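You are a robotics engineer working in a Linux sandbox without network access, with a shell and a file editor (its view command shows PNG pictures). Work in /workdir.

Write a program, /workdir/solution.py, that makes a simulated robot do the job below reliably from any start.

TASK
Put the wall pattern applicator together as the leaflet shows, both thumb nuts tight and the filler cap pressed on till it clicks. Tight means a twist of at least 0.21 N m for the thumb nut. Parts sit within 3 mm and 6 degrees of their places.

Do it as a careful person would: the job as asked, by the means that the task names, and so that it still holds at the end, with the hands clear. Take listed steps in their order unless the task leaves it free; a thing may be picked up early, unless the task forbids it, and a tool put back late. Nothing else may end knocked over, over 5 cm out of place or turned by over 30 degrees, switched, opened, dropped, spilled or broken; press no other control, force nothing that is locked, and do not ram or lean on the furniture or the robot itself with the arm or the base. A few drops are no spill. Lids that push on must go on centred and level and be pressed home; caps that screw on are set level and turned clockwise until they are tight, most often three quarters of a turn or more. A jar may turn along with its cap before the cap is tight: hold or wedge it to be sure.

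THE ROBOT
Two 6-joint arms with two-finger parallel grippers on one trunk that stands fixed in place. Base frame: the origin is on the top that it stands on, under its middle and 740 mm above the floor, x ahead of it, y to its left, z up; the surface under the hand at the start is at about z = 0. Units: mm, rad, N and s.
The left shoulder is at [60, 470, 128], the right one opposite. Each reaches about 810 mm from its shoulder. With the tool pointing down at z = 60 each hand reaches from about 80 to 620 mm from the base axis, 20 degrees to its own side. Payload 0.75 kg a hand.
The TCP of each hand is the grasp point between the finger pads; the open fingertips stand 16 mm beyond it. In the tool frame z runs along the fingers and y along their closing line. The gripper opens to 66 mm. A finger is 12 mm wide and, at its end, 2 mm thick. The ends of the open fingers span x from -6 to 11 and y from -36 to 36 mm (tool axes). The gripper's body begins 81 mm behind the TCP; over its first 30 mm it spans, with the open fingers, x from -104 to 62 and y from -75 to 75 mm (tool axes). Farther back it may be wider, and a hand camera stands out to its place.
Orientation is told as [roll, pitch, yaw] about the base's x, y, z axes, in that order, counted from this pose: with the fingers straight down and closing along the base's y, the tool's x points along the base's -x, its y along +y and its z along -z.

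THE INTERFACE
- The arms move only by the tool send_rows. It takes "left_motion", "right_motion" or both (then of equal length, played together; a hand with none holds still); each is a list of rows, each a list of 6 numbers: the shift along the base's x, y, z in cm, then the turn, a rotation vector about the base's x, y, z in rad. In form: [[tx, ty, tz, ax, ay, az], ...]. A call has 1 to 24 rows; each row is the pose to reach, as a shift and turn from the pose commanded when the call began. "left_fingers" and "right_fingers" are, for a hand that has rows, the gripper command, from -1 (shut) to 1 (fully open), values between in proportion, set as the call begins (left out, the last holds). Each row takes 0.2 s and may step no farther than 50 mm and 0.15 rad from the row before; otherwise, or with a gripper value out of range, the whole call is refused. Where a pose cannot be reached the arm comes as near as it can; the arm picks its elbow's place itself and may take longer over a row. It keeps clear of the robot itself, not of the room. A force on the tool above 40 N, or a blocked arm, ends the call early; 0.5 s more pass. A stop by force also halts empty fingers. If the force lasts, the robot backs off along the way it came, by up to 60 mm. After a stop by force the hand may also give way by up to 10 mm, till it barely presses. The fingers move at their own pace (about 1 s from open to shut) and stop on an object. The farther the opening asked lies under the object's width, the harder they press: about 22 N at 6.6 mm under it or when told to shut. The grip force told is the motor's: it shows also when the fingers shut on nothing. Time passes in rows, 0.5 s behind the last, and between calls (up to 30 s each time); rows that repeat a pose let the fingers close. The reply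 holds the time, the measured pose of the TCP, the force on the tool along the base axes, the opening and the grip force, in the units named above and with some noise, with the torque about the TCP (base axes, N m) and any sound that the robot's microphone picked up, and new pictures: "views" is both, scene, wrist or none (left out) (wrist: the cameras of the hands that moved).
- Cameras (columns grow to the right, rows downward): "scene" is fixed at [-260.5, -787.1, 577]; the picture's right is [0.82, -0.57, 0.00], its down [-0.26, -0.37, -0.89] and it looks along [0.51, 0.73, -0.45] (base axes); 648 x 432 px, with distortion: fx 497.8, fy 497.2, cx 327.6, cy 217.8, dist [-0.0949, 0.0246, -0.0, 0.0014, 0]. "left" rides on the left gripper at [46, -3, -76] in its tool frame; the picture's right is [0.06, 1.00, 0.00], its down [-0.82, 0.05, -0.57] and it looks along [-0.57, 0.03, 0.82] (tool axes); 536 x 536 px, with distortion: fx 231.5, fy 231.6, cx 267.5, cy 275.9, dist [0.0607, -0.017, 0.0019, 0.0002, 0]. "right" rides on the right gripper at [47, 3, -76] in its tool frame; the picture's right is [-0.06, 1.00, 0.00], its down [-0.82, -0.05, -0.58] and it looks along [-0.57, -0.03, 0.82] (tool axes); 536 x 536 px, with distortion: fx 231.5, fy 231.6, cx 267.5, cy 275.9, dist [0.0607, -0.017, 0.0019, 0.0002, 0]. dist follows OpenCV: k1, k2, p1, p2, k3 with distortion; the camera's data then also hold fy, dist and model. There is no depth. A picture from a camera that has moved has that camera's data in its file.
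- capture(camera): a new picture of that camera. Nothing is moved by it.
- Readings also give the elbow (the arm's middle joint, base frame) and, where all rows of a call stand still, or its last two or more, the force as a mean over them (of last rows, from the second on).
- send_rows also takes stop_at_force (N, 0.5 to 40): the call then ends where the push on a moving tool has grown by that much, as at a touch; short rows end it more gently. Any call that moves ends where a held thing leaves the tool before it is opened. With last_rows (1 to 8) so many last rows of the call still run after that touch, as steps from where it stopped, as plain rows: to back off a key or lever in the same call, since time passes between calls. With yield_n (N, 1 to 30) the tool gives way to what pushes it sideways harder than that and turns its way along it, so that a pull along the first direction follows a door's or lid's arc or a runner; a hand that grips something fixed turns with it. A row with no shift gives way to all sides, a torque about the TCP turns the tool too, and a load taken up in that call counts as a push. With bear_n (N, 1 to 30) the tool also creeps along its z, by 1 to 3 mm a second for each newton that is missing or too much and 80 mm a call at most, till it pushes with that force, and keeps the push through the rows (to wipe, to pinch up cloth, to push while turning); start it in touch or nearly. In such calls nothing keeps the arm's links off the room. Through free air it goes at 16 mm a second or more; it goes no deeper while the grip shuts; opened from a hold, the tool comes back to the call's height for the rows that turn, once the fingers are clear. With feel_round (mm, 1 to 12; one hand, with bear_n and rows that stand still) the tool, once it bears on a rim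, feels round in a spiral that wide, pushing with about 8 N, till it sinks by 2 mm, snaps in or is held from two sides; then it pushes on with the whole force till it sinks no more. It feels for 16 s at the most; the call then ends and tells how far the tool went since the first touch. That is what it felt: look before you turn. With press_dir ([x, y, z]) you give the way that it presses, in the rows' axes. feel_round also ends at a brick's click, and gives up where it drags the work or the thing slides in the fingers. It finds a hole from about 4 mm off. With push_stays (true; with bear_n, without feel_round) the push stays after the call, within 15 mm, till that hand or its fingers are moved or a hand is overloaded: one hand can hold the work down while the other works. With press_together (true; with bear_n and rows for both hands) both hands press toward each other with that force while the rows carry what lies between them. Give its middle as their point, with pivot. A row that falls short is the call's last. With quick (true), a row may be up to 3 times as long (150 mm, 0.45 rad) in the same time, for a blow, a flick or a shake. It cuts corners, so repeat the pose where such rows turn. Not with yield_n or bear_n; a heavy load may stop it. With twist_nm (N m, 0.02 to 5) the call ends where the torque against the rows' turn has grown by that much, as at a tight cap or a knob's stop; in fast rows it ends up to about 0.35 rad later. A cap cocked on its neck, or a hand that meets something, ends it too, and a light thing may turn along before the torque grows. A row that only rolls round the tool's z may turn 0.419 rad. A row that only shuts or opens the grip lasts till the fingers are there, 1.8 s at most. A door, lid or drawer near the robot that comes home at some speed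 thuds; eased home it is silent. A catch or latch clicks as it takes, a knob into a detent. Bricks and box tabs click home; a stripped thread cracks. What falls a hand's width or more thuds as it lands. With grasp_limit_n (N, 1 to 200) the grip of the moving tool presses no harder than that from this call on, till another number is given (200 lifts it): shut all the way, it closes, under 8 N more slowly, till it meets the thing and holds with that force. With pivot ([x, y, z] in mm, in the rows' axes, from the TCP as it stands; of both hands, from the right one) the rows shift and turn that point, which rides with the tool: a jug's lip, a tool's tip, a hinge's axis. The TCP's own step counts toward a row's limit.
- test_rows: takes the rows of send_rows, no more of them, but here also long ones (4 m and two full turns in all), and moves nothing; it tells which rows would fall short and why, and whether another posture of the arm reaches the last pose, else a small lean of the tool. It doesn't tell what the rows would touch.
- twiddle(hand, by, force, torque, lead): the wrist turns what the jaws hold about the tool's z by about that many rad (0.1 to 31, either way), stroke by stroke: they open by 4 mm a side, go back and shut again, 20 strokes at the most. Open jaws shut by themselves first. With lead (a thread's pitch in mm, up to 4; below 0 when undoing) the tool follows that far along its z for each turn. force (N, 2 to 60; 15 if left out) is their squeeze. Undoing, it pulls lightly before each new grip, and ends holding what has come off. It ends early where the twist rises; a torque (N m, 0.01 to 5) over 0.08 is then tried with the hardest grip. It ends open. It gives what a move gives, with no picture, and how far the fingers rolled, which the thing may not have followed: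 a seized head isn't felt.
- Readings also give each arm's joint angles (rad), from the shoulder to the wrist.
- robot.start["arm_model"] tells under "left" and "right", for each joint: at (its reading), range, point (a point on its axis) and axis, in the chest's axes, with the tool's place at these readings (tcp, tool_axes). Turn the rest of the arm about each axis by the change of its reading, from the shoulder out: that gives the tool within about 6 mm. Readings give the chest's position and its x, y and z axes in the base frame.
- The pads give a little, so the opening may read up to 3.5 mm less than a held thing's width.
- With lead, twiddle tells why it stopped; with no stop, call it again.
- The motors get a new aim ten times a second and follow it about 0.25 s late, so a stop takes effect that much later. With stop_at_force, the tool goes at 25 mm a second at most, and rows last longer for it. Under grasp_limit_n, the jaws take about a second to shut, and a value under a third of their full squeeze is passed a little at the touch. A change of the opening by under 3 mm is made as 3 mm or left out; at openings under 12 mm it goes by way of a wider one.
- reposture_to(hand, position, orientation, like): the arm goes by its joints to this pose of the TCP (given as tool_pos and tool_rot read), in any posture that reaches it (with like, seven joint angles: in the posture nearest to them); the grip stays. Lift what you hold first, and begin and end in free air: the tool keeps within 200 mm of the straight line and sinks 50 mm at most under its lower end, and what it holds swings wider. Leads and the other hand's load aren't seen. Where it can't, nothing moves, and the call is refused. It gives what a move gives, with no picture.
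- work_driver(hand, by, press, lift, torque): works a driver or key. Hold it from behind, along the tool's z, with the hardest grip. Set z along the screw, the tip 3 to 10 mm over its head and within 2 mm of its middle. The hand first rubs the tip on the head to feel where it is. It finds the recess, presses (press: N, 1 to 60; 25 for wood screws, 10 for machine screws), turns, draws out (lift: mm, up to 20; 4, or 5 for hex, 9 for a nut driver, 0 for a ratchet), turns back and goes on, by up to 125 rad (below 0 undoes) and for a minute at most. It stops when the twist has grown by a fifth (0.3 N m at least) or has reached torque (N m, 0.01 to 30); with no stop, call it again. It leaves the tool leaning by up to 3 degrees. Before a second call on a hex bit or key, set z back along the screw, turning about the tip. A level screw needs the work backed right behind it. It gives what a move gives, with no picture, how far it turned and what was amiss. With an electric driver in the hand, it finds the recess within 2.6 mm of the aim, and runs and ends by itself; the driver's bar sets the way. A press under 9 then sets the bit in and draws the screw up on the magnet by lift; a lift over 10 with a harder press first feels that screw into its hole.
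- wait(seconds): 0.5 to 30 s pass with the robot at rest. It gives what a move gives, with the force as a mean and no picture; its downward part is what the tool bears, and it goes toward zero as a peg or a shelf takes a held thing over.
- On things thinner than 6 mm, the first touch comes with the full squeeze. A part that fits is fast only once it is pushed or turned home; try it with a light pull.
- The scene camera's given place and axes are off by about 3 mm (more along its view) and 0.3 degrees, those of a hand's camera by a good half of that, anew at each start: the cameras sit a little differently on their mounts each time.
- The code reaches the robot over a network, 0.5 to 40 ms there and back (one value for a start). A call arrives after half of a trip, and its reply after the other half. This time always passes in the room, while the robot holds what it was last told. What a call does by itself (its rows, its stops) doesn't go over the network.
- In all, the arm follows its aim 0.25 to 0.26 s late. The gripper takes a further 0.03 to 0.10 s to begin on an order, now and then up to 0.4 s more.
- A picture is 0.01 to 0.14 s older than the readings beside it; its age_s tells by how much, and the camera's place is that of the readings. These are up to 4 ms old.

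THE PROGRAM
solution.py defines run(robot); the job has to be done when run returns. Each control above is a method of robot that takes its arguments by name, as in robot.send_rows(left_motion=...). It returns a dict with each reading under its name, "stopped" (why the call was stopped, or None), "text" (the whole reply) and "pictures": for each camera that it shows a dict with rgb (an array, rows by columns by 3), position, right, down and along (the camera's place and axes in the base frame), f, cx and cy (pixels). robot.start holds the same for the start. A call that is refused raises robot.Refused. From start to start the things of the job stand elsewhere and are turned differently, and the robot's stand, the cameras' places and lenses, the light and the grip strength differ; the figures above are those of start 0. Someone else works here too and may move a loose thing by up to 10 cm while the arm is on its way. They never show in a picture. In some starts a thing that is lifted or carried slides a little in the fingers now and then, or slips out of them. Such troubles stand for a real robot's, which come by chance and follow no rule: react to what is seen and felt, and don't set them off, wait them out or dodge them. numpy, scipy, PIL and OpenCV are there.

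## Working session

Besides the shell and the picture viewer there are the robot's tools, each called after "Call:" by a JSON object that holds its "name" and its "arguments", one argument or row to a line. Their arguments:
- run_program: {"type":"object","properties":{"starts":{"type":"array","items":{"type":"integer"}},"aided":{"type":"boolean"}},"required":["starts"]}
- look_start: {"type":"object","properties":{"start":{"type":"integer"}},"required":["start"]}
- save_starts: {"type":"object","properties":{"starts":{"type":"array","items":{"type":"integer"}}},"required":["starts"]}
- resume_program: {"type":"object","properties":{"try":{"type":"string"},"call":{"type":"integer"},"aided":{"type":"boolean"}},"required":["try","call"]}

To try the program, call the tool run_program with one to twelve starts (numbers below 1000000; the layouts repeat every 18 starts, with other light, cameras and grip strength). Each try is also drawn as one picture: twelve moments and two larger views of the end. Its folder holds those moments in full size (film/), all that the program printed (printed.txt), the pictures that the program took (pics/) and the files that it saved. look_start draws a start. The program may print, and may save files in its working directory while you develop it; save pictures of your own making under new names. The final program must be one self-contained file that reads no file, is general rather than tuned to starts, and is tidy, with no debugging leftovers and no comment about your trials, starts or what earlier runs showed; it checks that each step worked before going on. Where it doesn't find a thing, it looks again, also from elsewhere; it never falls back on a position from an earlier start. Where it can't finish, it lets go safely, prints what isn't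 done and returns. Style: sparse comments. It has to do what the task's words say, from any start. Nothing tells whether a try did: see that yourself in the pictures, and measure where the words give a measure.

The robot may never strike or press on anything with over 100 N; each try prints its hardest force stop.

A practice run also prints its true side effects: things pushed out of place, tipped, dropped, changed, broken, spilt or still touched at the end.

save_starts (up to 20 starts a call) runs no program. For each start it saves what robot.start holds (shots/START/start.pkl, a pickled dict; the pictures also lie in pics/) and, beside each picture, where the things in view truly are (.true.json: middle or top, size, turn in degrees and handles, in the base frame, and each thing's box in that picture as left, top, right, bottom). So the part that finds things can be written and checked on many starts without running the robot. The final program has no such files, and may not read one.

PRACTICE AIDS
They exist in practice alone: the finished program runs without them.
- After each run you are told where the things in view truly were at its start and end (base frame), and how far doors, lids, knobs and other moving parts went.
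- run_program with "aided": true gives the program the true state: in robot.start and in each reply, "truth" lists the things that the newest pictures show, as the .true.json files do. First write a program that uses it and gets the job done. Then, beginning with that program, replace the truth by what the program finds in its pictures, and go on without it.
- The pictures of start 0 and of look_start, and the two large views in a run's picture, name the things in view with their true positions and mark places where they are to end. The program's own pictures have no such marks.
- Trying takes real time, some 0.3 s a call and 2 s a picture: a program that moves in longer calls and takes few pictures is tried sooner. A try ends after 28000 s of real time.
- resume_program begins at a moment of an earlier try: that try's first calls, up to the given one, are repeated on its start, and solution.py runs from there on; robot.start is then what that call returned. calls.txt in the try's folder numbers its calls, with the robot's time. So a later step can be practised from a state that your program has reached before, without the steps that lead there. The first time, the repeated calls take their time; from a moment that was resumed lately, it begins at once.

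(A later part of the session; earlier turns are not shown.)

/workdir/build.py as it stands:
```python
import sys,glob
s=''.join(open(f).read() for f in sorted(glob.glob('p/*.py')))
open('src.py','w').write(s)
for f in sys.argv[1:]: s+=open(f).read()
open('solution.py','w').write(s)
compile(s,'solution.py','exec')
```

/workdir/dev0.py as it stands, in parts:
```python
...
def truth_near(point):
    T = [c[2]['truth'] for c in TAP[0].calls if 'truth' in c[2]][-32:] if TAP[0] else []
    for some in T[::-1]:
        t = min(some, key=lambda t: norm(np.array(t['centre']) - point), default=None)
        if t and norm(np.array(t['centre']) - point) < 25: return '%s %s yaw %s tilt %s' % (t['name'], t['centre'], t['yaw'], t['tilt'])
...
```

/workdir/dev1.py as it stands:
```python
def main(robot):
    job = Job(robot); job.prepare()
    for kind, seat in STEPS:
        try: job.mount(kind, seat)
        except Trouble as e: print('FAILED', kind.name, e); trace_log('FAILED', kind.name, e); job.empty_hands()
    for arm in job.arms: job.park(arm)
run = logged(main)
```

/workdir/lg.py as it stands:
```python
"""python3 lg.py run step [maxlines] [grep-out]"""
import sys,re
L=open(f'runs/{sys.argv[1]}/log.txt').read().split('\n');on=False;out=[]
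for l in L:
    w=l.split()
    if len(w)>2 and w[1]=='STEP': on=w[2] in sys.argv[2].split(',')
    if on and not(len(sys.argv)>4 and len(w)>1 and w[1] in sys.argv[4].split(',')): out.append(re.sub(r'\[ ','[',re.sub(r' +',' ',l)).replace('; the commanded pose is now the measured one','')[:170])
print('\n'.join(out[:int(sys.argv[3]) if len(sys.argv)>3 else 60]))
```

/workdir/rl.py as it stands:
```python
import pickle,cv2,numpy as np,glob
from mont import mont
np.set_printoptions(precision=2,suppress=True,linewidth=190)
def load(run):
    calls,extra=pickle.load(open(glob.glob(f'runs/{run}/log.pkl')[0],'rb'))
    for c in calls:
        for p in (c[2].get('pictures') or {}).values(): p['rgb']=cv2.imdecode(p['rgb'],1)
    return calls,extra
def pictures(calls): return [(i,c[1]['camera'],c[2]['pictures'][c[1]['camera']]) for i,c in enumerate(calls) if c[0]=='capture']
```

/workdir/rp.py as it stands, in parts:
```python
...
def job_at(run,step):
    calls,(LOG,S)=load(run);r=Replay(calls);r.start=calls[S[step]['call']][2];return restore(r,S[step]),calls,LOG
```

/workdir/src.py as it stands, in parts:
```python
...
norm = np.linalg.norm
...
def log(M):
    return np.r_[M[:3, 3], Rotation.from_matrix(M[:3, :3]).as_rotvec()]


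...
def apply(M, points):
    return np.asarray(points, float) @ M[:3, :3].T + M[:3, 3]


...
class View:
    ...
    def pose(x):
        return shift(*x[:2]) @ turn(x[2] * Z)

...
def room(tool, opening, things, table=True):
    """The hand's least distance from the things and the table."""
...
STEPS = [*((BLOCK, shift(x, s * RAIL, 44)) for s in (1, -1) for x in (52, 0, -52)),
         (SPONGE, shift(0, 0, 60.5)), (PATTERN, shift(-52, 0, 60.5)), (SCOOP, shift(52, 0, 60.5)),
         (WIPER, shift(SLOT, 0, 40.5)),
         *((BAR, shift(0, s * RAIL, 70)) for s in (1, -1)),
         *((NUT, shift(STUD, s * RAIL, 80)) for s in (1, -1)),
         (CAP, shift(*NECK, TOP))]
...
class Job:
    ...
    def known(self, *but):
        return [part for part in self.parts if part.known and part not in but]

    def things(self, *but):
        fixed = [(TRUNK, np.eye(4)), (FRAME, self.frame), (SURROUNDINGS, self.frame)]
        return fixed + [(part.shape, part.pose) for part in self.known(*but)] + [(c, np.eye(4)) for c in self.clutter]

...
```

```bash
cd /workdir && python3 lg.py 024_start16 8,9,10,11 100 frame 2>&1 | tail -100
```

```text
350 STEP 8 scoop roller t 657.50
350 plan scoop roller True left 0.41 [0.16 -0.34 -0.93] [366.83 181.76 60.5 ] [0. 0. 1.]
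355 pick scoop roller score 0.61/249 [-0.34 -1.84 -0.59 -0.03 -0. 0.26]
355 plan scoop roller True left 0.41 [0.16 -0.34 -0.93] [366.83 181.76 60.5 ] [0. 0. 1.]
361 gripped 48.60 33.10 [0.19 0.13 0.71 -0. -0. -0. ]
365 slide? scoop roller score 0.78/51 [6.25 0.02 -3.76 0.05 0.39 -0.3 ]
365 load scoop roller score 0.78/51 [6.25 0.02 -3.76 0.05 0.39 -0.3 ]
368 aligned [0.03 0.25 -1.3 ] [0.21 0.06 -0.06]
369 entered [0.12 0.69 11.88 0.15 -0.05 0.08] [0. 1.2 3.9]
374 aligned [-0.08 0.37 2.04] [-0.27 -0.1 0.13]
375 entered [0.25 0.09 11.67 -0.52 -0.36 0.18] [0.3 1.2 2.6]
381 aligned [0.38 -0.32 0.91] [-0.02 -0.31 -0.13]
382 entered [1.16 -0.41 11.99 -0.13 -0.41 0.03] [-1.1 2.7 2.3]
385 slide? scoop roller score 0.82/55 [1.08 0.04 -0.17 -0.03 -3.38 0.18]
385 load scoop roller score 0.82/55 [1.08 0.04 -0.17 -0.03 -3.38 0.18]
389 aligned [-0.22 0.44 0.12] [0.13 0.05 0.2 ]
390 entered [-0.43 0.89 12.32 -0.09 -0.32 0.29] [1.6 2.5 4.3]
395 aligned [0.7 -0.19 0.91] [0. -0.13 -0.47]
396 entered [0.38 0.95 11.42 0.02 -0.14 -0.41] [0.5 2.8 2.2]
397 sunk [0.34 1.04 7.42 0.08 -0.26 -0.16] [0.9 1.7 13.1]
398 rubbed [0.83 1.2 7.38 -0.12 -0.4 -0.07] [1.5 -0.9 6.6]
399 more [0.83 1.16 7.32 -0.37 -0.59 0.02] [0.1 -0.3 8.7]
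400 more [0.95 1.27 7.27 -0.45 -0.75 -0.06] [0.8 -0.6 11.7]
404 seen scoop roller score 0.75/79 [1.27 -0.09 8.24 -0.2 -0. -0.09]
404 truth scoop roller [367.0, 174.0, 64.0] yaw 90.0 tilt 9
404 STEP 9 wiper t 765.20
404 plan wiper False right 1.62 [-0.01 0. -1. ] [300. 0. 190.] [0.71 0. 0.71]
410 pick wiper score 0.75/435 [0.82 1.27 1.02 -0. 0.19 0.19]
410 plan wiper False right 1.16 [-0. 0. -1.] [300. 0. 190.] [0.71 0. 0.71]
418 gripped 44.20 33.00 [-0.02 0.6 3.07 -0. 0. 0.01]
421 slide? wiper score 0.69/153 [-0.05 0.18 0.41 0.08 0.09 -0.5 ]
421 load wiper score 0.69/153 [-0.05 0.18 0.41 0.08 0.09 -0.5 ]
425 offered wiper score 0.83/235 [0.7 -2.91 -4.23 0.2 0.15 0.26]
435 gripped 0.00 26.30 [0.09 -0.07 0.17 -0. -0. -0.01]
436 TROUBLE wiper the grip missed
444 slide? wiper score 0.66/149 [-0.59 -0.04 3.76 0.07 8.29 0.28]
444 load wiper score 0.66/149 [-0.59 -0.04 3.76 0.07 8.29 0.28]
451 put [-0.24 2.36 1.49] [-0.4 -0.1 0.4]
454 plan wiper False right 1.19 [-0. 0. -1.] [220. 100. 190.] [0.71 0. 0.71]
458 pick wiper score 0.69/436 [-2.02 0.35 -2.52 -0.09 0.15 -1.03]
458 plan wiper False left 1.91 [0.02 -0. -1. ] [220. -100. 190.] [0.71 0. 0.71]
465 pick wiper score 0.65/393 [1.53 -0.83 1.06 0.09 -0.03 0.9 ]
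465 plan wiper False right 1.50 [-0. 0. -1.] [220. 100. 190.] [0.71 0. 0.71]
471 pick wiper score 0.73/435 [1.02 -0.2 -1.03 -0.13 -0.22 0.03]
471 plan wiper False right 1.04 [-0. -0. -1.] [220. 100. 190.] [0.71 0. 0.71]
478 gripped 44.30 32.60 [0.12 -0.82 2.4 -0. -0. 0.01]
481 slide? wiper score 0.64/160 [-2.91 0.01 0.46 0.05 0.35 -0.79]
481 load wiper score 0.54/156 [-0.48 -0.03 -0.03 -0.01 0.07 -0.56]
485 offered wiper score 0.88/238 [-0.38 -2.07 -4.27 0.22 0.91 0.12]
492 gripped 0.00 24.10 [-3.44 0.73 -1.94 0. -0.02 -0.01]
493 TROUBLE wiper the grip missed
501 slide? wiper score 0.47/158 [-3.36 -0.34 4.37 0.03 2.88 2.39]
501 load wiper score 0.47/158 [-3.36 -0.34 4.37 0.03 2.88 2.39]
508 put [0.13 2.35 1.89] [0.3 0.9 1. ]
511 plan wiper False right 1.12 [-0. 0. -1.] [300. 0. 190.] [0.71 0. 0.71]
515 pick wiper score 0.70/427 [-0.82 -4.56 -2.31 -0.2 -0.01 -0.41]
515 plan wiper False right 1.04 [-0.01 -0. -1. ] [300. 0. 190.] [0.71 0. 0.71]
523 gripped 44.20 32.50 [0.02 -1.36 1.11 0. -0. -0.01]
526 slide? wiper score 0.76/156 [0.3 -0.02 -0.78 0.01 -0.22 -0.73]
526 load wiper score 0.76/156 [0.3 -0.02 -0.78 0.01 -0.22 -0.73]
530 offered wiper score 0.81/228 [1.41 -2.15 -5.46 -0.46 0.81 0.63]
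537 gripped 0.00 23.60 [-6.53 2.19 -2.71 -0. -0.01 -0.01]
538 TROUBLE wiper the grip missed
540 TROUBLE in empty_hands stopped in row 1 (right hand): the held thing left the tool
541 TROUBLE in empty_hands it slipped out of the fingers
550 found wiper 0.82 [340.45 -55.43 4.58] [0.99 -0. 0.14] paint wiper [337.0, -57.0, 5.0] yaw -166.0 tilt 81
550 plan wiper False right 1.59 [0. 0.01 -1. ] [220. 100. 190.] [0.71 0. 0.71]
557 pick wiper score 0.73/417 [-0.98 0.7 -1.1 0.39 -0.23 -0.55]
557 plan wiper False right 1.15 [-0.01 0. -1. ] [220. 100. 190.] [0.71 0. 0.71]
565 gripped 44.20 33.10 [-0.58 -0.21 0.96 0. 0. 0. ]
568 slide? wiper score 0.71/156 [0.32 -0.07 -0.8 0.03 -0.13 -0.6 ]
568 load wiper score 0.71/156 [0.32 -0.07 -0.8 0.03 -0.13 -0.6 ]
572 offered wiper score 0.92/230 [2.13 1.34 -3.14 0.19 0.8 0.34]
578 gripped 11.00 33.20 [0.8 -1.92 0.24 -0. -0. -0. ]
586 slide? wiper score 0.92/73 [2.86 0.09 -3.79 -0.12 0.15 0.2 ]
586 load wiper score 0.85/74 [-0.01 0. 0.02 -0.1 -0.13 0.1 ]
591 aligned [0.47 -0.13 -0.47] [-0.17 -0.1 0.17]
592 entered [-0.3 0.39 12.41 0.06 0.04 0.15] [0.6 -0.6 -0.4]
593 sunk [-0.11 1.69 4.51 0.46 0.32 0.19] [-0.3 -0.5 0. ]
594 more [-0.07 0.97 1.87 0.34 0.33 0.22] [0.7 0.6 0.3]
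598 seen wiper score 0.48/99 [0.04 -0.06 20.85 -0.22 0.76 -0.02]
598 truth paint wiper [399.0, 181.0, 63.0] yaw 90.0 tilt 4
598 STEP 10 keeper bar t 1131.30
598 plan keeper bar False right 0.68 [-0. 0. -1.] [140. -60. 0.] [0. 0. 1.]
604 pick keeper bar score 0.91/394 [0.31 -0.95 0.47 -6.26 -0.12 -0.17]
604 plan keeper bar False right 0.36 [-0. -0.11 -0.99] [140. -60. 0.] [0. 0. 1.]
611 gripped 19.00 32.70 [-0.03 -0.82 -0.15 -0. 0. -0. ]
615 slide? keeper bar score 0.92/110 [-0.08 -0.02 -0.97 0.02 -0.24 0.1 ]
615 load keeper bar score 0.86/110 [-0.12 -0.03 -0.61 0.02 -0.48 0.07]
620 put [-0.18 0.19 -0.78] [0.3 0.8 5. ]
623 plan keeper bar True left 0.05 [-0. 0. -1.] [313.28 287.99 70. ] [0. 0. 1.]
630 pick keeper bar score 0.90/394 [0.18 1.04 -0.26 4.11 -0.3 0.15]
630 plan keeper bar True left 1.55 [0.01 -0.07 -1. ] [313.28 287.99 70. ] [0. 0. 1.]
638 gripped 19.20 32.50 [0.61 0. -0.84 -0. 0. 0.01]
641 slide? keeper bar score 0.92/111 [0.28 -0.12 -0.35 -0.03 0.08 -0.32]
641 load keeper bar score 0.87/111 [0.14 -0.11 -0.04 -0.02 -0.07 -0.32]
644 aligned [0.32 -0.02 -0.54] [0.05 -0.01 -0.14]
645 entered [0.12 0.14 14.69 0.07 -0.1 -0.3 ] [-1.4 -0.3 2.1]
646 sunk [-0.29 0.52 2.49 0.07 0.09 0.02] [-1. 0.5 3.3]
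650 seen keeper bar score 0.93/107 [-0.48 0.18 0.69 -0.27 -0.66 -0.27]
```

```bash
cd /workdir && cat sh.py; python3 sh.py 024_start16 355 365 385 404 -c 2 -r 268 -s 1 2>&1 | tail -3
```

```text
"""show logged fits: python3 sh.py run n1 n2 ... [-c cols] [-r radius]"""
from rl import *
import src,sys
from src import *
KN={k.name:k.shape for k in vars(src).values() if isinstance(k,Kind)};KN['frame']=FRAME
class FA: pass
def mkview(calls,LOG,n):
    p=list(calls[n][2]['pictures'].values())[0];es=[e for e in LOG if e[0]==n]
    a=FA();a.q=np.zeros(6);a.width=es[0][6] if es else 66;T=es[0][4] if es else np.eye(4);a.tool=lambda q:T;a.mount=inv(T)@es[0][5] if es else np.eye(4)
    return View(a,p),es
def show(run,ns,r=130,cols=3,sz=600,gam=.7,plain=False,centre=None):
    calls,(LOG,_)=load(run);ims=[]
    for n in ns:
        while calls[n][0]!='capture': n-=1
        v,es=mkview(calls,LOG,n);c=np.array([268,215.]);pts=[]
        for e in es:
            p=trace(v,KN[e[2]],e[7],())[1];pts.append(p)
            if e[2]!='frame' and len(p): c=(p.min(0)+p.max(0))/2
        if centre is not None: c=np.array(centre,float)
        sc=sz/(2*r);A=np.array([[sc,0,sz/2-c[0]*sc],[0,sc,sz/2-c[1]*sc]])
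        im=cv2.warpAffine((255*(v.rgb[:,:,::-1]/255)**gam).astype('u1'),A,(sz,sz),flags=cv2.INTER_CUBIC)
        for p,col in zip(pts,[(0,0,255),(255,0,255),(255,255,0)]*5):
            for q in (p*sc+A[:,2]) if not plain else []: cv2.circle(im,tuple(np.round(q*16).astype(int)),18,col,-1,cv2.LINE_AA,4)
        ims.append(im)
    mont(ims,'v/a.png',cols,labels=[str(n) for n in ns])
if __name__=='__main__':
    import argparse;P=argparse.ArgumentParser();P.add_argument('run');P.add_argument('n',type=int,nargs='+');P.add_argument('-r',type=int,default=130);P.add_argument('-c',type=int,default=3);P.add_argument('-s',type=int,default=500);P.add_argument('-p',action='store_true')
    a=P.parse_args();show(a.run,a.n,a.r,a.c,a.s,plain=a.p)
```

View /workdir/v/a.png

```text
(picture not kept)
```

```bash
cd /workdir && python3 sh.py 024_start16 355 365 385 404 -c 2 -r 230 -s 600 2>&1 | tail -3
```

```text
(no output)
```

View /workdir/v/a.png

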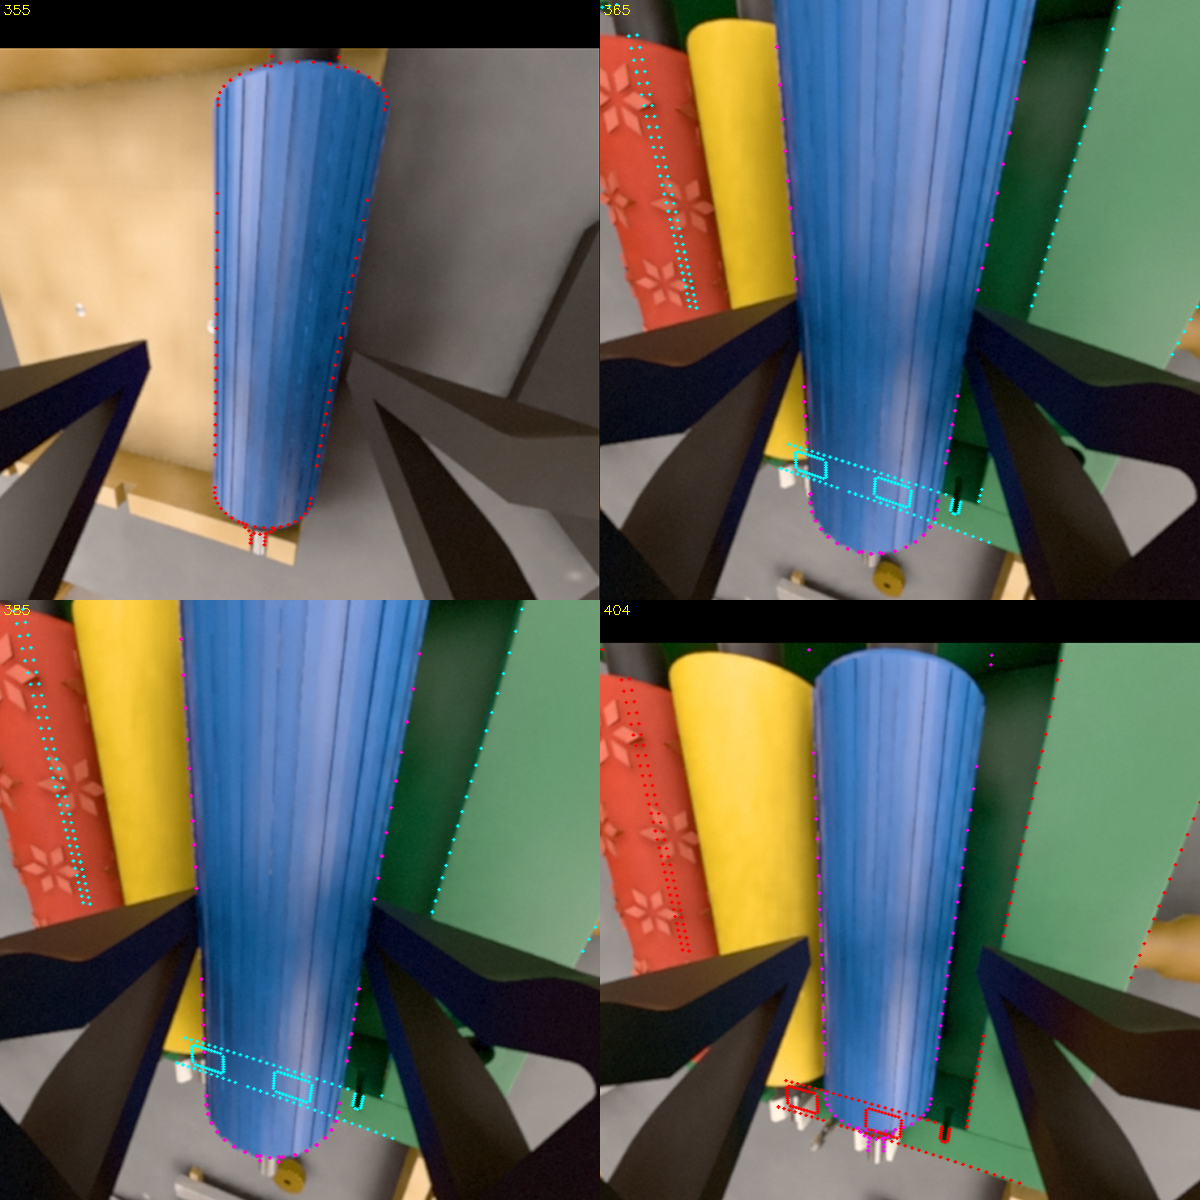

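```bash
cd /workdir && cat > en.py <<'E'
"""python3 en.py glob : insertion heights per attempt"""
import glob,sys,re,collections
D=collections.defaultdict(list)
for f in sorted(glob.glob('runs/'+sys.argv[1]+'/log.txt')):
    for l in open(f):
        w=l.split()
        if len(w)>3 and w[1]=='STEP': cur=[f.split('_start')[1][:-8]+':'];D[w[3]].append(cur)
        if len(w)>3 and w[1] in('entered','felt','sunk','more','rubbed'):
            v=re.findall(r'\[(.*?)\]',l);cur.append('%s%.1f/%.0f'%(w[1][0],float(v[0].split()[2]),float(v[1].split()[2])))
for k,L in D.items():
    if len(sys.argv)<3 or k in sys.argv[2:]: print(k,' | '.join(' '.join(c[:12]) for c in L if len(c)>1))
E
python3 en.py '024*'
```

```text
bearing 0: e7.1/1 s3.7/6 | 0: e7.3/2 s3.7/1 | 0: e7.8/1 s3.6/7 | 0: e9.9/2 e8.0/-0 s3.6/6 | 0: e6.9/1 s3.6/1 | 0: e7.5/1 s2.6/4 | 1: e10.9/6 e6.6/1 s3.0/8 | 1: e7.2/0 s3.4/8 | 1: e6.6/1 s3.2/1 | 1: e10.8/7 e9.1/1 s4.4/0 | 1: e8.1/2 s3.4/1 | 1: e6.6/2 s2.9/1 | 16: e6.9/2 s3.3/6 | 16: e6.8/2 s3.0/5 | 16: e6.6/2 s2.9/2 | 16: e9.1/1 s8.6/11 m8.6/14 m8.6/15 | 16: e10.0/1 e6.6/2 s4.3/1 | 16: e7.1/1 s3.2/4 | 3: e7.2/1 s3.4/1 | 3: e6.3/2 s2.5/1 | 3: e7.1/2 s3.5/1 | 3: e10.1/2 e9.4/1 s5.0/0 m4.6/2 m1.7/1 | 3: e7.5/2 s3.7/7 | 5: e8.7/1 s2.5/1 | 5: e7.4/1 s3.3/5 | 5: e6.5/1 s3.7/1 | 9: e6.6/0 s1.9/2 | 9: e9.2/1 s4.2/6 | 9: e7.1/1 s3.8/1 | 9: e7.9/1 s2.9/7 | 9: e6.9/2 s3.5/2 | 9: e7.7/1 s2.4/6
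sponge 0: e8.9/0 s3.4/4 r1.3/4 | 1: e10.4/0 s1.7/2 r0.3/1 | 16: e10.1/-1 s3.6/2 r1.4/2 | 3: e10.9/1 s2.9/2 r0.8/4 | 5: e10.3/1 s3.5/3 r1.1/1 | 9: e9.1/-0 s4.3/0 r0.4/-0
pattern 0: e10.3/1 s3.7/4 r3.4/6 | 1: e14.2/-1 e9.2/-0 s2.8/2 r1.4/2 | 16: e10.3/-1 s1.7/0 r-0.4/-1 | 3: e9.1/-1 s3.5/2 r-0.1/1 | 5: e9.4/-1 s5.0/2 r2.4/6 | 9: e6.8/-1 s2.8/-2 r0.8/1
scoop 0: e12.2/-1 e11.1/-1 s5.0/0 r0.9/2 | 1: e10.0/-1 s7.1/3 r4.1/-0 m4.0/1 m3.9/4 | 16: e11.9/4 e11.7/3 e12.0/2 e12.3/4 e11.4/2 s7.4/13 r7.4/7 m7.3/9 m7.3/12 | 3: e9.5/-1 s3.1/-0 r0.9/2 | 5: e9.1/-1 s4.8/-1 r0.8/2 | 9: e11.7/-1 e11.8/-1 e12.2/-1 e9.7/1 s6.0/2 r4.0/4 m4.1/5 m4.1/9
wiper 0: e11.3/-0 s5.8/5 m5.8/4 m5.6/5 | 16: e12.4/-0 s4.5/0 m1.9/0 | 5: e11.9/-0 s-0.8/-0 | 9: e10.7/0 s2.7/2 m1.5/3
keeper 0: e14.8/-0 s1.4/1 | 0: e17.1/4 s2.4/3 | 1: e14.8/1 s1.4/0 | 1: e14.8/-1 s1.8/-0 | 16: e14.7/2 s2.5/3 | 16: e16.4/-0 s4.9/1 m4.2/4 m3.3/5 | 3: e16.4/0 s0.2/3 | 3: e18.3/4 e16.9/-0 s7.8/1 m4.0/0 m1.6/0 | 5: e15.1/1 s2.2/4 | 9: e13.8/-0 s1.7/1 | 9: e15.8/0 s1.6/2
thumb 0: e6.4/8 | 0: e9.4/5 e9.3/8 e9.1/7 e9.3/5 e9.2/7 e9.1/4 | 1: e5.9/5 | 1: e8.6/1 e7.1/-0 | 16: e6.6/8 e12.3/36 e12.7/21 e12.6/21 | 16: e5.7/5 | 3: e6.8/9 | 3: e6.7/1 e16.5/14 e13.2/17 e13.6/8 e15.5/18 e16.0/18 e15.3/18 | 5: e6.7/12 e13.1/30 e-1.4/5 | 5: e10.3/7 e7.7/1 e6.7/4 | 9: e10.6/7 e10.8/7 e10.7/8 e11.1/4 e11.5/10 e11.2/7 e10.5/5 e10.4/8 e10.4/10 e6.5/1 e11.3/17 | 9: e6.4/-0
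filler 0: e8.8/9 e8.5/8 e8.3/10 e11.4/7 e10.5/7 e8.5/5 | 1: e4.8/1 s3.7/1 m2.3/1 | 5: e3.4/4 s3.3/6 | 9: e6.1/2 e5.7/1 e4.6/1 s1.1/1
```

```bash
cd /workdir && grep -h " truth " runs/024*/log.txt | grep -v block | sed 's/  */ /g' | awk '{$1="";$2="";print}' | sort | awk '{printf "%s;", $0} NR%3==0{print ""}'; echo; python3 lg.py 024_start0 9 30; python3 lg.py 024_start16 3 30 frame
```

```text
  filler cap [435.0, 30.0, 64.0] yaw -174.0 tilt 0;  keeper bar [265.0, -178.0, 75.0] yaw 91.0 tilt 0;  keeper bar [265.0, 187.0, 75.0] yaw 90.0 tilt 0;
  keeper bar [265.0, 37.0, 75.0] yaw -90.0 tilt 0;  keeper bar [266.0, -27.0, 75.0] yaw 90.0 tilt 0;  keeper bar [314.0, -77.0, 75.0] yaw -90.0 tilt 0;
  keeper bar [314.0, 137.0, 75.0] yaw -89.0 tilt 0;  keeper bar [315.0, 186.0, 75.0] yaw 90.0 tilt 0;  keeper bar [315.0, 187.0, 75.0] yaw -89.0 tilt 0;
  keeper bar [315.0, 287.0, 75.0] yaw -90.0 tilt 0;  keeper bar [315.0, 73.0, 78.0] yaw 90.0 tilt 9;  keeper bar [316.0, -27.0, 75.0] yaw 90.0 tilt 0;
  paint wiper [350.0, -70.0, 63.0] yaw 90.0 tilt 4;  paint wiper [399.0, 181.0, 63.0] yaw 90.0 tilt 4;  paint wiper [402.0, 78.0, 63.0] yaw -90.0 tilt 4;
  paint wiper [402.0, 85.0, 71.0] yaw -90.0 tilt 4;  pattern roller [213.0, -71.0, 61.0] yaw -90.0 tilt 10;  pattern roller [213.0, 79.0, 61.0] yaw -90.0 tilt 9;
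  pattern roller [263.0, 29.0, 61.0] yaw -90.0 tilt 9;  pattern roller [264.0, 179.0, 61.0] yaw 90.0 tilt 9;  pattern roller [264.0, 78.0, 62.0] yaw -90.0 tilt 8;
  pattern roller [264.0, 78.0, 63.0] yaw -90.0 tilt 7;  scoop roller [317.0, -70.0, 61.0] yaw -90.0 tilt 12;  scoop roller [318.0, 79.0, 61.0] yaw -90.0 tilt 9;
  scoop roller [367.0, 174.0, 64.0] yaw 90.0 tilt 9;  scoop roller [367.0, 32.0, 61.0] yaw 90.0 tilt 9;  scoop roller [368.0, 78.0, 61.0] yaw -90.0 tilt 9;
  scoop roller [368.0, 78.0, 61.0] yaw -90.0 tilt 9;  sponge roller [265.0, -71.0, 61.0] yaw -90.0 tilt 10;  sponge roller [266.0, 79.0, 61.0] yaw -90.0 tilt 9;
  sponge roller [315.0, 79.0, 61.0] yaw -90.0 tilt 9;  sponge roller [316.0, 179.0, 61.0] yaw 90.0 tilt 9;  sponge roller [316.0, 30.0, 61.0] yaw -90.0 tilt 9;
  sponge roller [316.0, 79.0, 61.0] yaw -90.0 tilt 9;  thumb nut [288.0, -27.0, 88.0] yaw -134.0 tilt 0;  thumb nut [288.0, 188.0, 87.0] yaw -176.0 tilt 0;

386 STEP 9 wiper t 706.90
386 plan wiper True right 0.86 [-0.5 0. -0.87] [398.65 76.26 40.5 ] [0. 0. 1.]
393 pick wiper score 0.89/207 [-1.16 -2.9 -3.9 -0.36 0.04 0.41]
393 plan wiper True right 0.86 [-0.5 0. -0.86] [398.65 76.26 40.5 ] [0. 0. 1.]
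400 gripped 11.20 21.80 [0.82 0.19 0.33 -0. -0. -0.01]
403 slide? wiper score 0.85/40 [3.47 0.01 -2.3 0.16 0.35 0.3 ]
403 load wiper score 0.85/40 [3.47 0.01 -2.3 0.16 0.35 0.3 ]
403 frame score 0.45/78 [0.31 0.35 -0.08 0.01 -0.01 0.02]
408 aligned [-0.01 -0.53 -1.89] [0.14 -0.03 0.05]
409 entered [-0.23 -0.29 11.29 -0.09 -0.03 0.1 ] [2.6 3.8 -0.2]
410 sunk [0.05 -0.71 5.79 -0.44 0.16 0.18] [3. 3.4 4.7]
411 more [-0.31 -1.39 5.76 -0.72 0.31 0.17] [3.3 2.5 4.5]
412 more [-0.21 -1.57 5.64 -1.01 0.41 0.14] [2. 2.2 4.8]
416 frame score 0.68/59 [0.12 -0.12 0.34 -0.09 -0.07 -0.02]
416 seen wiper score 0.64/66 [-0.06 -0.04 5.63 -2.06 -0.55 -0.27]
416 truth paint wiper [402.0, 85.0, 71.0] yaw -90.0 tilt 4
159 STEP 3 bearing block t 298.40
159 plan bearing block True left 0.11 [-0. -0. -1.] [368.39 74.77 44. ] [0. 0. 1.]
163 pick bearing block score 0.68/297 [-1.22 0.57 1.25 0.19 0.07 -0.42]
163 plan bearing block True left 0.11 [-0. -0. -1.] [368.39 74.77 44. ] [0. 0. 1.]
170 gripped 13.10 33.50 [0.68 1.39 3.03 -0. -0. -0.01]
173 slide? bearing block score 0.72/78 [0.64 -0. -1.9 -0.02 -5.25 -0. ]
173 load bearing block score 0.72/78 [0.64 -0. -1.9 -0.02 -5.25 -0. ]
177 aligned [0.16 -0.39 -0.56] [-0.48 -0.09 0.05]
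178 entered [-0.04 -0.51 9.09 -0.6 -0.32 0.12] [0. 0.7 1.1]
179 sunk [-0.01 -0.26 8.59 -0.72 -0.37 0.14] [-0.9 1.3 11.3]
180 more [0.24 -0.37 8.57 -0.78 -0.48 0.15] [0. 2.1 14. ]
181 more [0.19 -0.45 8.57 -1.02 -0.57 0.12] [-2.7 3.7 15.4]
185 seen bearing block score 0.74/111 [-0.29 -0.19 1.86 0.13 -1.19 -0.14]
185 truth bearing block [367.0, 73.0, 57.0] yaw -91.0 tilt 0
```

```bash
cd /workdir && python3 lg.py 024_start5 10,11 22 frame,load,slide?,aligned 2>&1; python3 lg.py 024_start3 9,10 24 frame,load,slide?,aligned; python3 lg.py 024_start1 9 12; grep -h "TROUBLE" runs/024*/log.txt | cut -d' ' -f3- | cut -c1-70 | sort | uniq -c | sort -rn | head -20
```

```text
400 STEP 10 keeper bar t 727.70
400 plan keeper bar True left 0.52 [0.5 0. -0.87] [314.99 186.53 70. ] [0. 0. 1.]
407 pick keeper bar score 0.98/382 [-1.93 -1.32 1.3 -3.87 0.21 -0.02]
407 plan keeper bar True left 0.52 [0.5 -0.07 -0.86] [314.99 186.53 70. ] [0. 0. 1.]
414 gripped 19.40 32.90 [0.56 1.47 -0.92 -0. 0. -0. ]
426 entered [0.07 0.54 15.05 -0.05 0.03 0. ] [0.2 0.7 1.1]
427 sunk [-0.13 -0.07 2.25 -0.16 -0.08 -0.07] [0.6 0. 3.6]
431 seen keeper bar score 1.00/118 [-0.13 -0.24 0.12 0.23 -0.2 -0.05]
431 truth keeper bar [315.0, 186.0, 75.0] yaw 90.0 tilt 0
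431 STEP 11 keeper bar t 789.10
431 plan keeper bar True right 1.70 [0.16 -0.42 -0.89] [315.93 -27.47 70. ] [0. 0. 1.]
437 pick keeper bar score 0.83/394 [-1.03 0.02 -0.38 7.12 1.03 -0. ]
437 TROUBLE keeper bar there is no way to hold it
440 TROUBLE keeper bar there is no way to hold it
443 TROUBLE keeper bar there is no way to hold it
446 TROUBLE keeper bar there is no way to hold it
449 TROUBLE keeper bar there is no way to hold it
452 TROUBLE keeper bar there is no way to hold it
455 TROUBLE keeper bar there is no way to hold it
458 TROUBLE keeper bar there is no way to hold it
458 FAILED keeper bar there is no way to hold it
405 STEP 9 wiper t 743.30
405 plan wiper False right 2.22 [-0.01 0. -1. ] [300. 0. 190.] [0.71 0. 0.71]
412 pick wiper score 0.79/435 [-1.45 -0.45 0.23 -0.16 2.3 -0.64]
412 TROUBLE wiper there is no way to hold it
415 TROUBLE wiper there is no way to hold it
418 TROUBLE wiper there is no way to hold it
420 TROUBLE in empty_hands out of reach
420 TROUBLE wiper there is no way to hold it
422 TROUBLE in empty_hands out of reach
422 TROUBLE wiper there is no way to hold it
424 TROUBLE in empty_hands out of reach
424 TROUBLE wiper there is no way to hold it
426 TROUBLE in empty_hands out of reach
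426 TROUBLE wiper there is no way to hold it
428 TROUBLE in empty_hands out of reach
428 TROUBLE wiper there is no way to hold it
428 FAILED wiper there is no way to hold it
430 TROUBLE in empty_hands out of reach
430 STEP 10 keeper bar t 787.40
430 plan keeper bar True left 1.99 [-0.34 0. -0.94] [261.03 188.57 70. ] [0. 0. 1.]
437 pick keeper bar score 0.86/329 [-0.31 -0.11 -0.61 0.19 -0.02 -0. ]
437 plan keeper bar True left 1.99 [-0.34 0. -0.94] [261.03 188.57 70. ] [0. 0. 1.]
448 gripped 18.90 32.90 [-2.24 -0.2 -5.12 -0. -0. -0.01]
450 TROUBLE keeper bar it slipped out of the fingers
384 STEP 9 wiper t 719.40
384 plan wiper False right 1.53 [0.01 -0. -1. ] [300. 0. 190.] [0.71 0. 0.71]
390 pick wiper score 0.75/437 [-5.92 2.24 -0.46 0.49 1.85 -1.86]
390 TROUBLE wiper there is no way to hold it
393 TROUBLE wiper there is no way to hold it
396 TROUBLE wiper there is no way to hold it
399 TROUBLE wiper there is no way to hold it
402 TROUBLE wiper there is no way to hold it
405 TROUBLE wiper there is no way to hold it
407 TROUBLE in empty_hands out of reach
407 TROUBLE wiper there is no way to hold it
409 TROUBLE in empty_hands out of reach
     42 in empty_hands out of reach
     29 thumb nut it is not where it was
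     17 thumb nut it slipped out of the fingers
     16 wiper there is no way to hold it
     15 bearing block there is no way to hold it
     12 in empty_hands there is no clear way
     10 in empty_hands stopped in row 8 (left hand): the force on the tool pas
     10 filler cap there is no way to hold it
      8 keeper bar there is no way to hold it
      8 filler cap there is no clear way
      8 filler cap the arm fell short
      8 bearing block the arm fell short
      7 bearing block there is no clear way
      6 thumb nut there is no way to hold it
      6 thumb nut there is no clear way
      6 filler cap stopped in row 3 (left hand): the force on the tool passed 
      4 thumb nut the nut does not get tight
      4 thumb nut it does not go in
      4 in empty_hands stopped in row 9 (left hand): the force on the tool pas
      4 in empty_hands it slipped out of the fingers
```

```bash
cd /workdir && cat rp.py t6.py rl.py
```

```text
from rl import *
import src,time,os
exec(open('dev0.py').read(),src.__dict__)
from src import *
class Replay:
    """replays a log; motion calls are matched loosely: jump to the reading before the next capture"""
    Refused=KeyError
    def __init__(s,calls): s.calls=calls[:1];s.all=calls;s.start=calls[0][2];s.n=0
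    def nextcap(s): return next((n for n in range(s.n+1,len(s.all)) if s.all[n][0]=='capture'),len(s.all))
    def send_rows(s,**kw):
        side='left' if 'left_motion' in kw else 'right';n=s.nextcap()
        return [c for c in s.all[:n] if c[0]!='capture'][-1][2]
    def capture(s,**kw):
        s.n=s.nextcap();s.calls=s.all[:s.n+1];assert s.all[s.n][1]==kw;return s.all[s.n][2]
def views_at(job,calls,ns):
    A={a.side:a for a in job.arms};V=[]
    for n in ns:
        a=A[calls[n][1]['camera']];a.read([c for c in calls[:n] if c[0]!='capture'][-1][2]);V.append(View(a,calls[n][2]['pictures'][a.side]))
    return V
def job_at(run,step):
    calls,(LOG,S)=load(run);r=Replay(calls);r.start=calls[S[step]['call']][2];return restore(r,S[step]),calls,LOG
from mock import *
def at(n,step):
    r,job=setup(n)
    for k in range(step):
        part=[p for p in job.parts if p.kind is STEPS[k][0] and not p.seated][0];part.pose=job.frame@STEPS[k][1];part.seated=True
    kind,seat=STEPS[step];part=[p for p in job.parts if p.kind is kind and not p.seated][0]
    puts=job.moves(part.kind.grips,[job.frame@seat@t for t in part.kind.twins]);return r,job,part,job.takes(part),puts
if __name__=='__main__':
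  for n,step in (107,8),(106,14),(103,9),(109,9):
    r,job,part,takes,puts=at(n,step)
    T=job.some(part,takes,999);P=job.some(part,puts,999,True)
    print(n,part.kind.name,part.middle,len(takes),len(T),len(puts),len(P))
    for m in T[:3]+P[:4]: print('   ',m.arm.side,round(m.cost,2),(m.end@m.hold.pose)[:3,2],(m.end@m.hold.pose)[:3,3],m.hold.width)
    if not T:
      for m in takes[:4]: print('   X',m.arm.side,round(m.cost,2),(m.end@m.hold.pose)[:3,2],(m.end@m.hold.pose)[:3,3],m.hold.width,room(m.end@m.hold.pose,m.hold.width+8,[]),room(m.end@m.hold.pose,m.hold.width+8,job.things(part)))
import pickle,cv2,numpy as np,glob
from mont import mont
np.set_printoptions(precision=2,suppress=True,linewidth=190)
def load(run):
    calls,extra=pickle.load(open(glob.glob(f'runs/{run}/log.pkl')[0],'rb'))
    for c in calls:
        for p in (c[2].get('pictures') or {}).values(): p['rgb']=cv2.imdecode(p['rgb'],1)
    return calls,extra
def pictures(calls): return [(i,c[1]['camera'],c[2]['pictures'][c[1]['camera']]) for i,c in enumerate(calls) if c[0]=='capture']
```

```bash
cd /workdir && python3 build.py dev0.py dev1.py && cat > t9.py <<'E'
from rp import *
for run,step,n in ('024_start5',11,437),('024_start3',9,412),('024_start1',9,390):
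    job,calls,LOG=job_at(run,step);kind,seat=STEPS[step]
    M=[e for e in LOG if e[0]==n][0][7];part=min([p for p in job.parts if p.kind is kind and not p.seated],key=lambda p:norm(p.pose[:3,3]-M[:3,3]));part.pose=M
    takes=job.takes(part);print(run,M[:3,3],M[2,:3],'bottom',apply(M,part.shape.cloud)[:,2].min(),len(takes),truth_near(part.middle))
    for m in takes[:5]:
        T=m.end@m.hold.pose;print('  ',m.arm.side,round(m.cost,2),T[2,:3],T[2,3].round(1),[round(room(T,m.hold.width+w,[]),1) for w in (8,4)],sorted((round(room(T,m.hold.width+8,[t],False),1),k) for k,t in enumerate(job.things(part)))[:2],len(job.known(part))+3)
E
python3 t9.py 2>&1 | tail -30; python3 sh.py 024_start5 436 437 -c 2 -r 130 -s 500
```

```text
024_start5 [ 349.35 -336.72    3.81] [-0.02  0.53  0.85] bottom -2.6209443876838048 18 None
   right 1.19 [ 0.27 -0.53 -0.8 ] 18.5 [np.float64(-3.6), np.float64(-2.6)] [(np.float64(15.0), 33), (np.float64(17.8), 32)] 18
   right 1.27 [ 0.13 -0.53 -0.84] 19.2 [np.float64(-3.3), np.float64(-2.2)] [(np.float64(19.5), 32), (np.float64(20.7), 33)] 18
   right 1.4 [ 0.41 -0.53 -0.74] 17.5 [np.float64(-3.8), np.float64(-2.7)] [(np.float64(6.0), 33), (np.float64(15.7), 32)] 18
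   right 1.52 [ 0.44  0.53 -0.73] 17.3 [np.float64(-3.8), np.float64(-2.7)] [(np.float64(-21.8), 38), (np.float64(8.4), 31)] 18
   right 1.69 [ 0.53 -0.53 -0.66] 16.3 [np.float64(-3.8), np.float64(-2.7)] [(np.float64(-3.0), 33), (np.float64(13.5), 32)] 18
024_start3 [540.05 -94.91   0.16] [0.98 0.02 0.18] bottom -3.9460540304498846 2 None
   right 2.4 [-0.02  0.04 -1.  ] 18.5 [np.float64(0.5), np.float64(0.6)] [(np.float64(45.8), 49), (np.float64(49.0), 50)] 18
   right 2.81 [ 0.02 -0.04 -1.  ] 18.4 [np.float64(0.6), np.float64(0.7)] [(np.float64(45.0), 49), (np.float64(49.0), 50)] 18
024_start1 [ 574.05 -299.59   -4.43] [0.99 0.03 0.17] bottom -8.75322809148878 4 None
   right 1.54 [-0.03  0.03 -1.  ] 13.6 [np.float64(-4.1), np.float64(-4.0)] [(np.float64(20.6), 17), (np.float64(97.8), 39)] 18
   right 1.83 [-0.03  0.03 -1.  ] 15.5 [np.float64(-2.2), np.float64(-2.1)] [(np.float64(49.0), 17), (np.float64(76.3), 15)] 18
   right 2.73 [ 0.03 -0.03 -1.  ] 13.5 [np.float64(-4.0), np.float64(-3.9)] [(np.float64(19.5), 17), (np.float64(83.8), 39)] 18
   right 3.04 [ 0.03 -0.03 -1.  ] 15.3 [np.float64(-2.1), np.float64(-2.1)] [(np.float64(53.8), 17), (np.float64(76.7), 15)] 18
```

View /workdir/v/a.png

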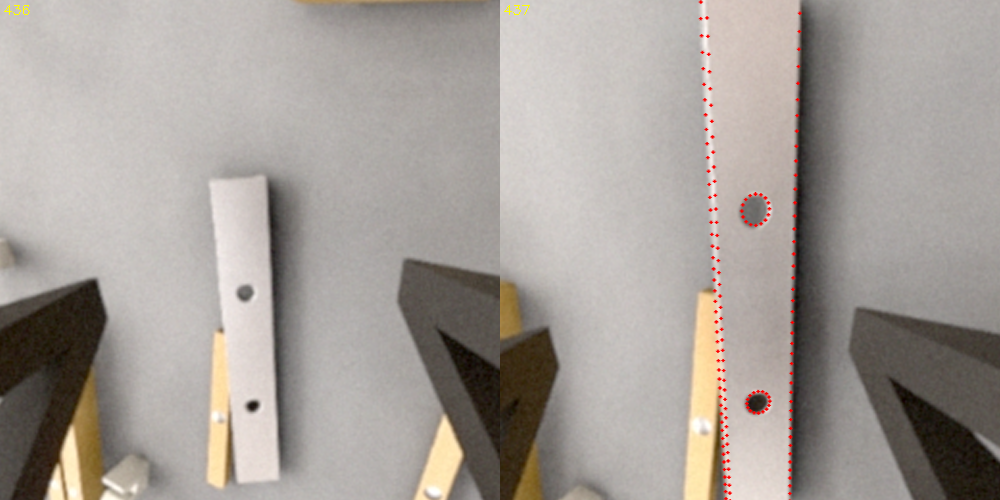

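```bash
cd /workdir && python3 lg.py 024_start5 0,1,2,3,4,5 200 frame,load,slide?,aligned,entered,sunk,truth,put,gripped,seen 2>&1 | sed -n '1,200p' | grep -v "plan bearing block True .* \[-\?0\.\(0.\)\? -\?0\.\(0.\)\? -1" | tail -42 | cut -c1-150
```

```text
179 plan bearing block True left 0.14 [-0.47 0.02 -0.88] [262.99 186.3 44. ] [0. 0. 1.]
179 TROUBLE bearing block there is no clear way
179 FAILED bearing block there is no clear way
180 TROUBLE in empty_hands out of reach
180 STEP 3 bearing block t 343.80
180 plan bearing block False right 6.78 [-0.77 0. -0.64] [167. -120. 7.] [0. 1. 0.]
185 pick bearing block score 0.71/323 [0.98 -0.5 24.51 -5.27 -179.82 0.15]
185 plan bearing block False right 2.13 [0. 0. -1.] [160. -80. 0.] [0. 0. 1.]
190 pick bearing block score 0.85/241 [-0.77 -0.22 -1.15 0.2 -0.05 -0.85]
190 plan bearing block False right 1.69 [-0. -0. -1.] [160. -80. 0.] [0. 0. 1.]
212 pick bearing block score 0.71/291 [0.42 -0.18 1.91 -0.08 -0.04 -0.03]
234 STEP 4 bearing block t 446.30
234 plan bearing block True right 0.17 [-0.76 0. -0.65] [315.93 -27.47 44. ] [0. 0. 1.]
239 pick bearing block score 0.25/260 [-1.46 13.24 9.52 13.63 -142.57 19.33]
239 TROUBLE bearing block it is not where it was
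250 found bearing block 0.69 [405.57 -233.67 26.98] [0. 1. -0.] bearing block [416.0, -231.0, 13.0] yaw -9.0 tilt 0
250 TROUBLE bearing block there is no way to hold it
253 TROUBLE bearing block there is no way to hold it
256 TROUBLE bearing block there is no way to hold it
259 TROUBLE bearing block there is no way to hold it
262 TROUBLE bearing block there is no way to hold it
265 TROUBLE bearing block there is no way to hold it
268 TROUBLE bearing block there is no way to hold it
268 FAILED bearing block there is no way to hold it
271 STEP 5 bearing block t 506.90
271 TROUBLE bearing block there is no way to hold it
273 TROUBLE in empty_hands out of reach
273 TROUBLE bearing block there is no way to hold it
275 TROUBLE in empty_hands out of reach
275 TROUBLE bearing block there is no way to hold it
277 TROUBLE in empty_hands out of reach
277 TROUBLE bearing block there is no way to hold it
279 TROUBLE in empty_hands out of reach
279 TROUBLE bearing block there is no way to hold it
281 TROUBLE in empty_hands out of reach
281 TROUBLE bearing block there is no way to hold it
283 TROUBLE in empty_hands out of reach
283 TROUBLE bearing block there is no way to hold it
285 TROUBLE in empty_hands out of reach
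285 TROUBLE bearing block there is no way to hold it
285 FAILED bearing block there is no way to hold it
287 TROUBLE in empty_hands out of reach
```

```bash
cd /workdir && python3 lg.py 024_start5 2 14 frame,load,slide?,aligned,entered,sunk,truth,put,gripped,seen 2>&1 | cut -c1-160;  python3 lg.py 024_start5 4 8 | cut -c1-160; python3 sh.py 024_start5 154 185 239 250 248 246 -c 3 -r 200 -s 450; grep -h " found " runs/024_start5/log.txt | grep block | cut -c1-150
```

```text
148 STEP 2 bearing block t 286.30
148 plan bearing block False right 1.03 [-0.34 -0. -0.94] [120. 120. 0.] [0. 0. 1.]
154 pick bearing block score 0.67/282 [-0.44 0.38 -0.99 -0.03 -0.13 -1.89]
154 plan bearing block False right 0.61 [-0.34 -0. -0.94] [120. 120. 0.] [0. 0. 1.]
166 TROUBLE bearing block out of reach
168 TROUBLE in empty_hands there is no clear way
168 plan bearing block True left 0.14 [-0.49 0. -0.87] [262.99 186.3 44. ] [0. 0. 1.]
168 TROUBLE bearing block there is no clear way
170 TROUBLE in empty_hands there is no clear way
170 plan bearing block True left 0.14 [-0.48 0.01 -0.87] [262.99 186.3 44. ] [0. 0. 1.]
170 TROUBLE bearing block there is no clear way
172 TROUBLE in empty_hands there is no clear way
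172 plan bearing block True left 0.14 [-0.48 0.01 -0.88] [262.99 186.3 44. ] [0. 0. 1.]
172 TROUBLE bearing block there is no clear way
234 STEP 4 bearing block t 446.30
234 plan bearing block True right 0.17 [-0.76 0. -0.65] [315.93 -27.47 44. ] [0. 0. 1.]
239 pick bearing block score 0.25/260 [-1.46 13.24 9.52 13.63 -142.57 19.33]
239 TROUBLE bearing block it is not where it was
250 found bearing block 0.69 [405.57 -233.67 26.98] [0. 1. -0.] bearing block [416.0, -231.0, 13.0] yaw -9.0 tilt 0
250 TROUBLE bearing block there is no way to hold it
253 TROUBLE bearing block there is no way to hold it
256 TROUBLE bearing block there is no way to hold it
71 found bearing block 0.92 [ 411.2  -109.02   13.03] [ 0. -0.  1.] bearing block [409.0, -108.0, 13.0] yaw -55.0 tilt 0
71 found bearing block 0.87 [ 415.92 -229.19   13.01] [ 0. -0.  1.] bearing block [416.0, -231.0, 13.0] yaw -9.0 tilt 0
71 found bearing block 0.85 [ 503.19 -349.85   13.  ] [0. 0. 1.] bearing block [504.0, -349.0, 13.0] yaw 93.0 tilt 0
71 found bearing block 0.84 [521.62 -78.98  12.98] [ 0. -0.  1.] bearing block [520.0, -79.0, 13.0] yaw 94.0 tilt 0
71 found bearing block 0.80 [ 292.89 -213.15   13.01] [-0. -0. -1.] bearing block [291.0, -213.0, 13.0] yaw 69.0 tilt 0
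71 found bearing block 0.77 [97.05 35.05 13.03] [-0.  0.  1.] bearing block [99.0, 36.0, 13.0] yaw -20.0 tilt 0
250 found bearing block 0.69 [ 405.57 -233.67   26.98] [ 0.  1. -0.] bearing block [416.0, -231.0, 13.0] yaw -9.0 tilt 0
```

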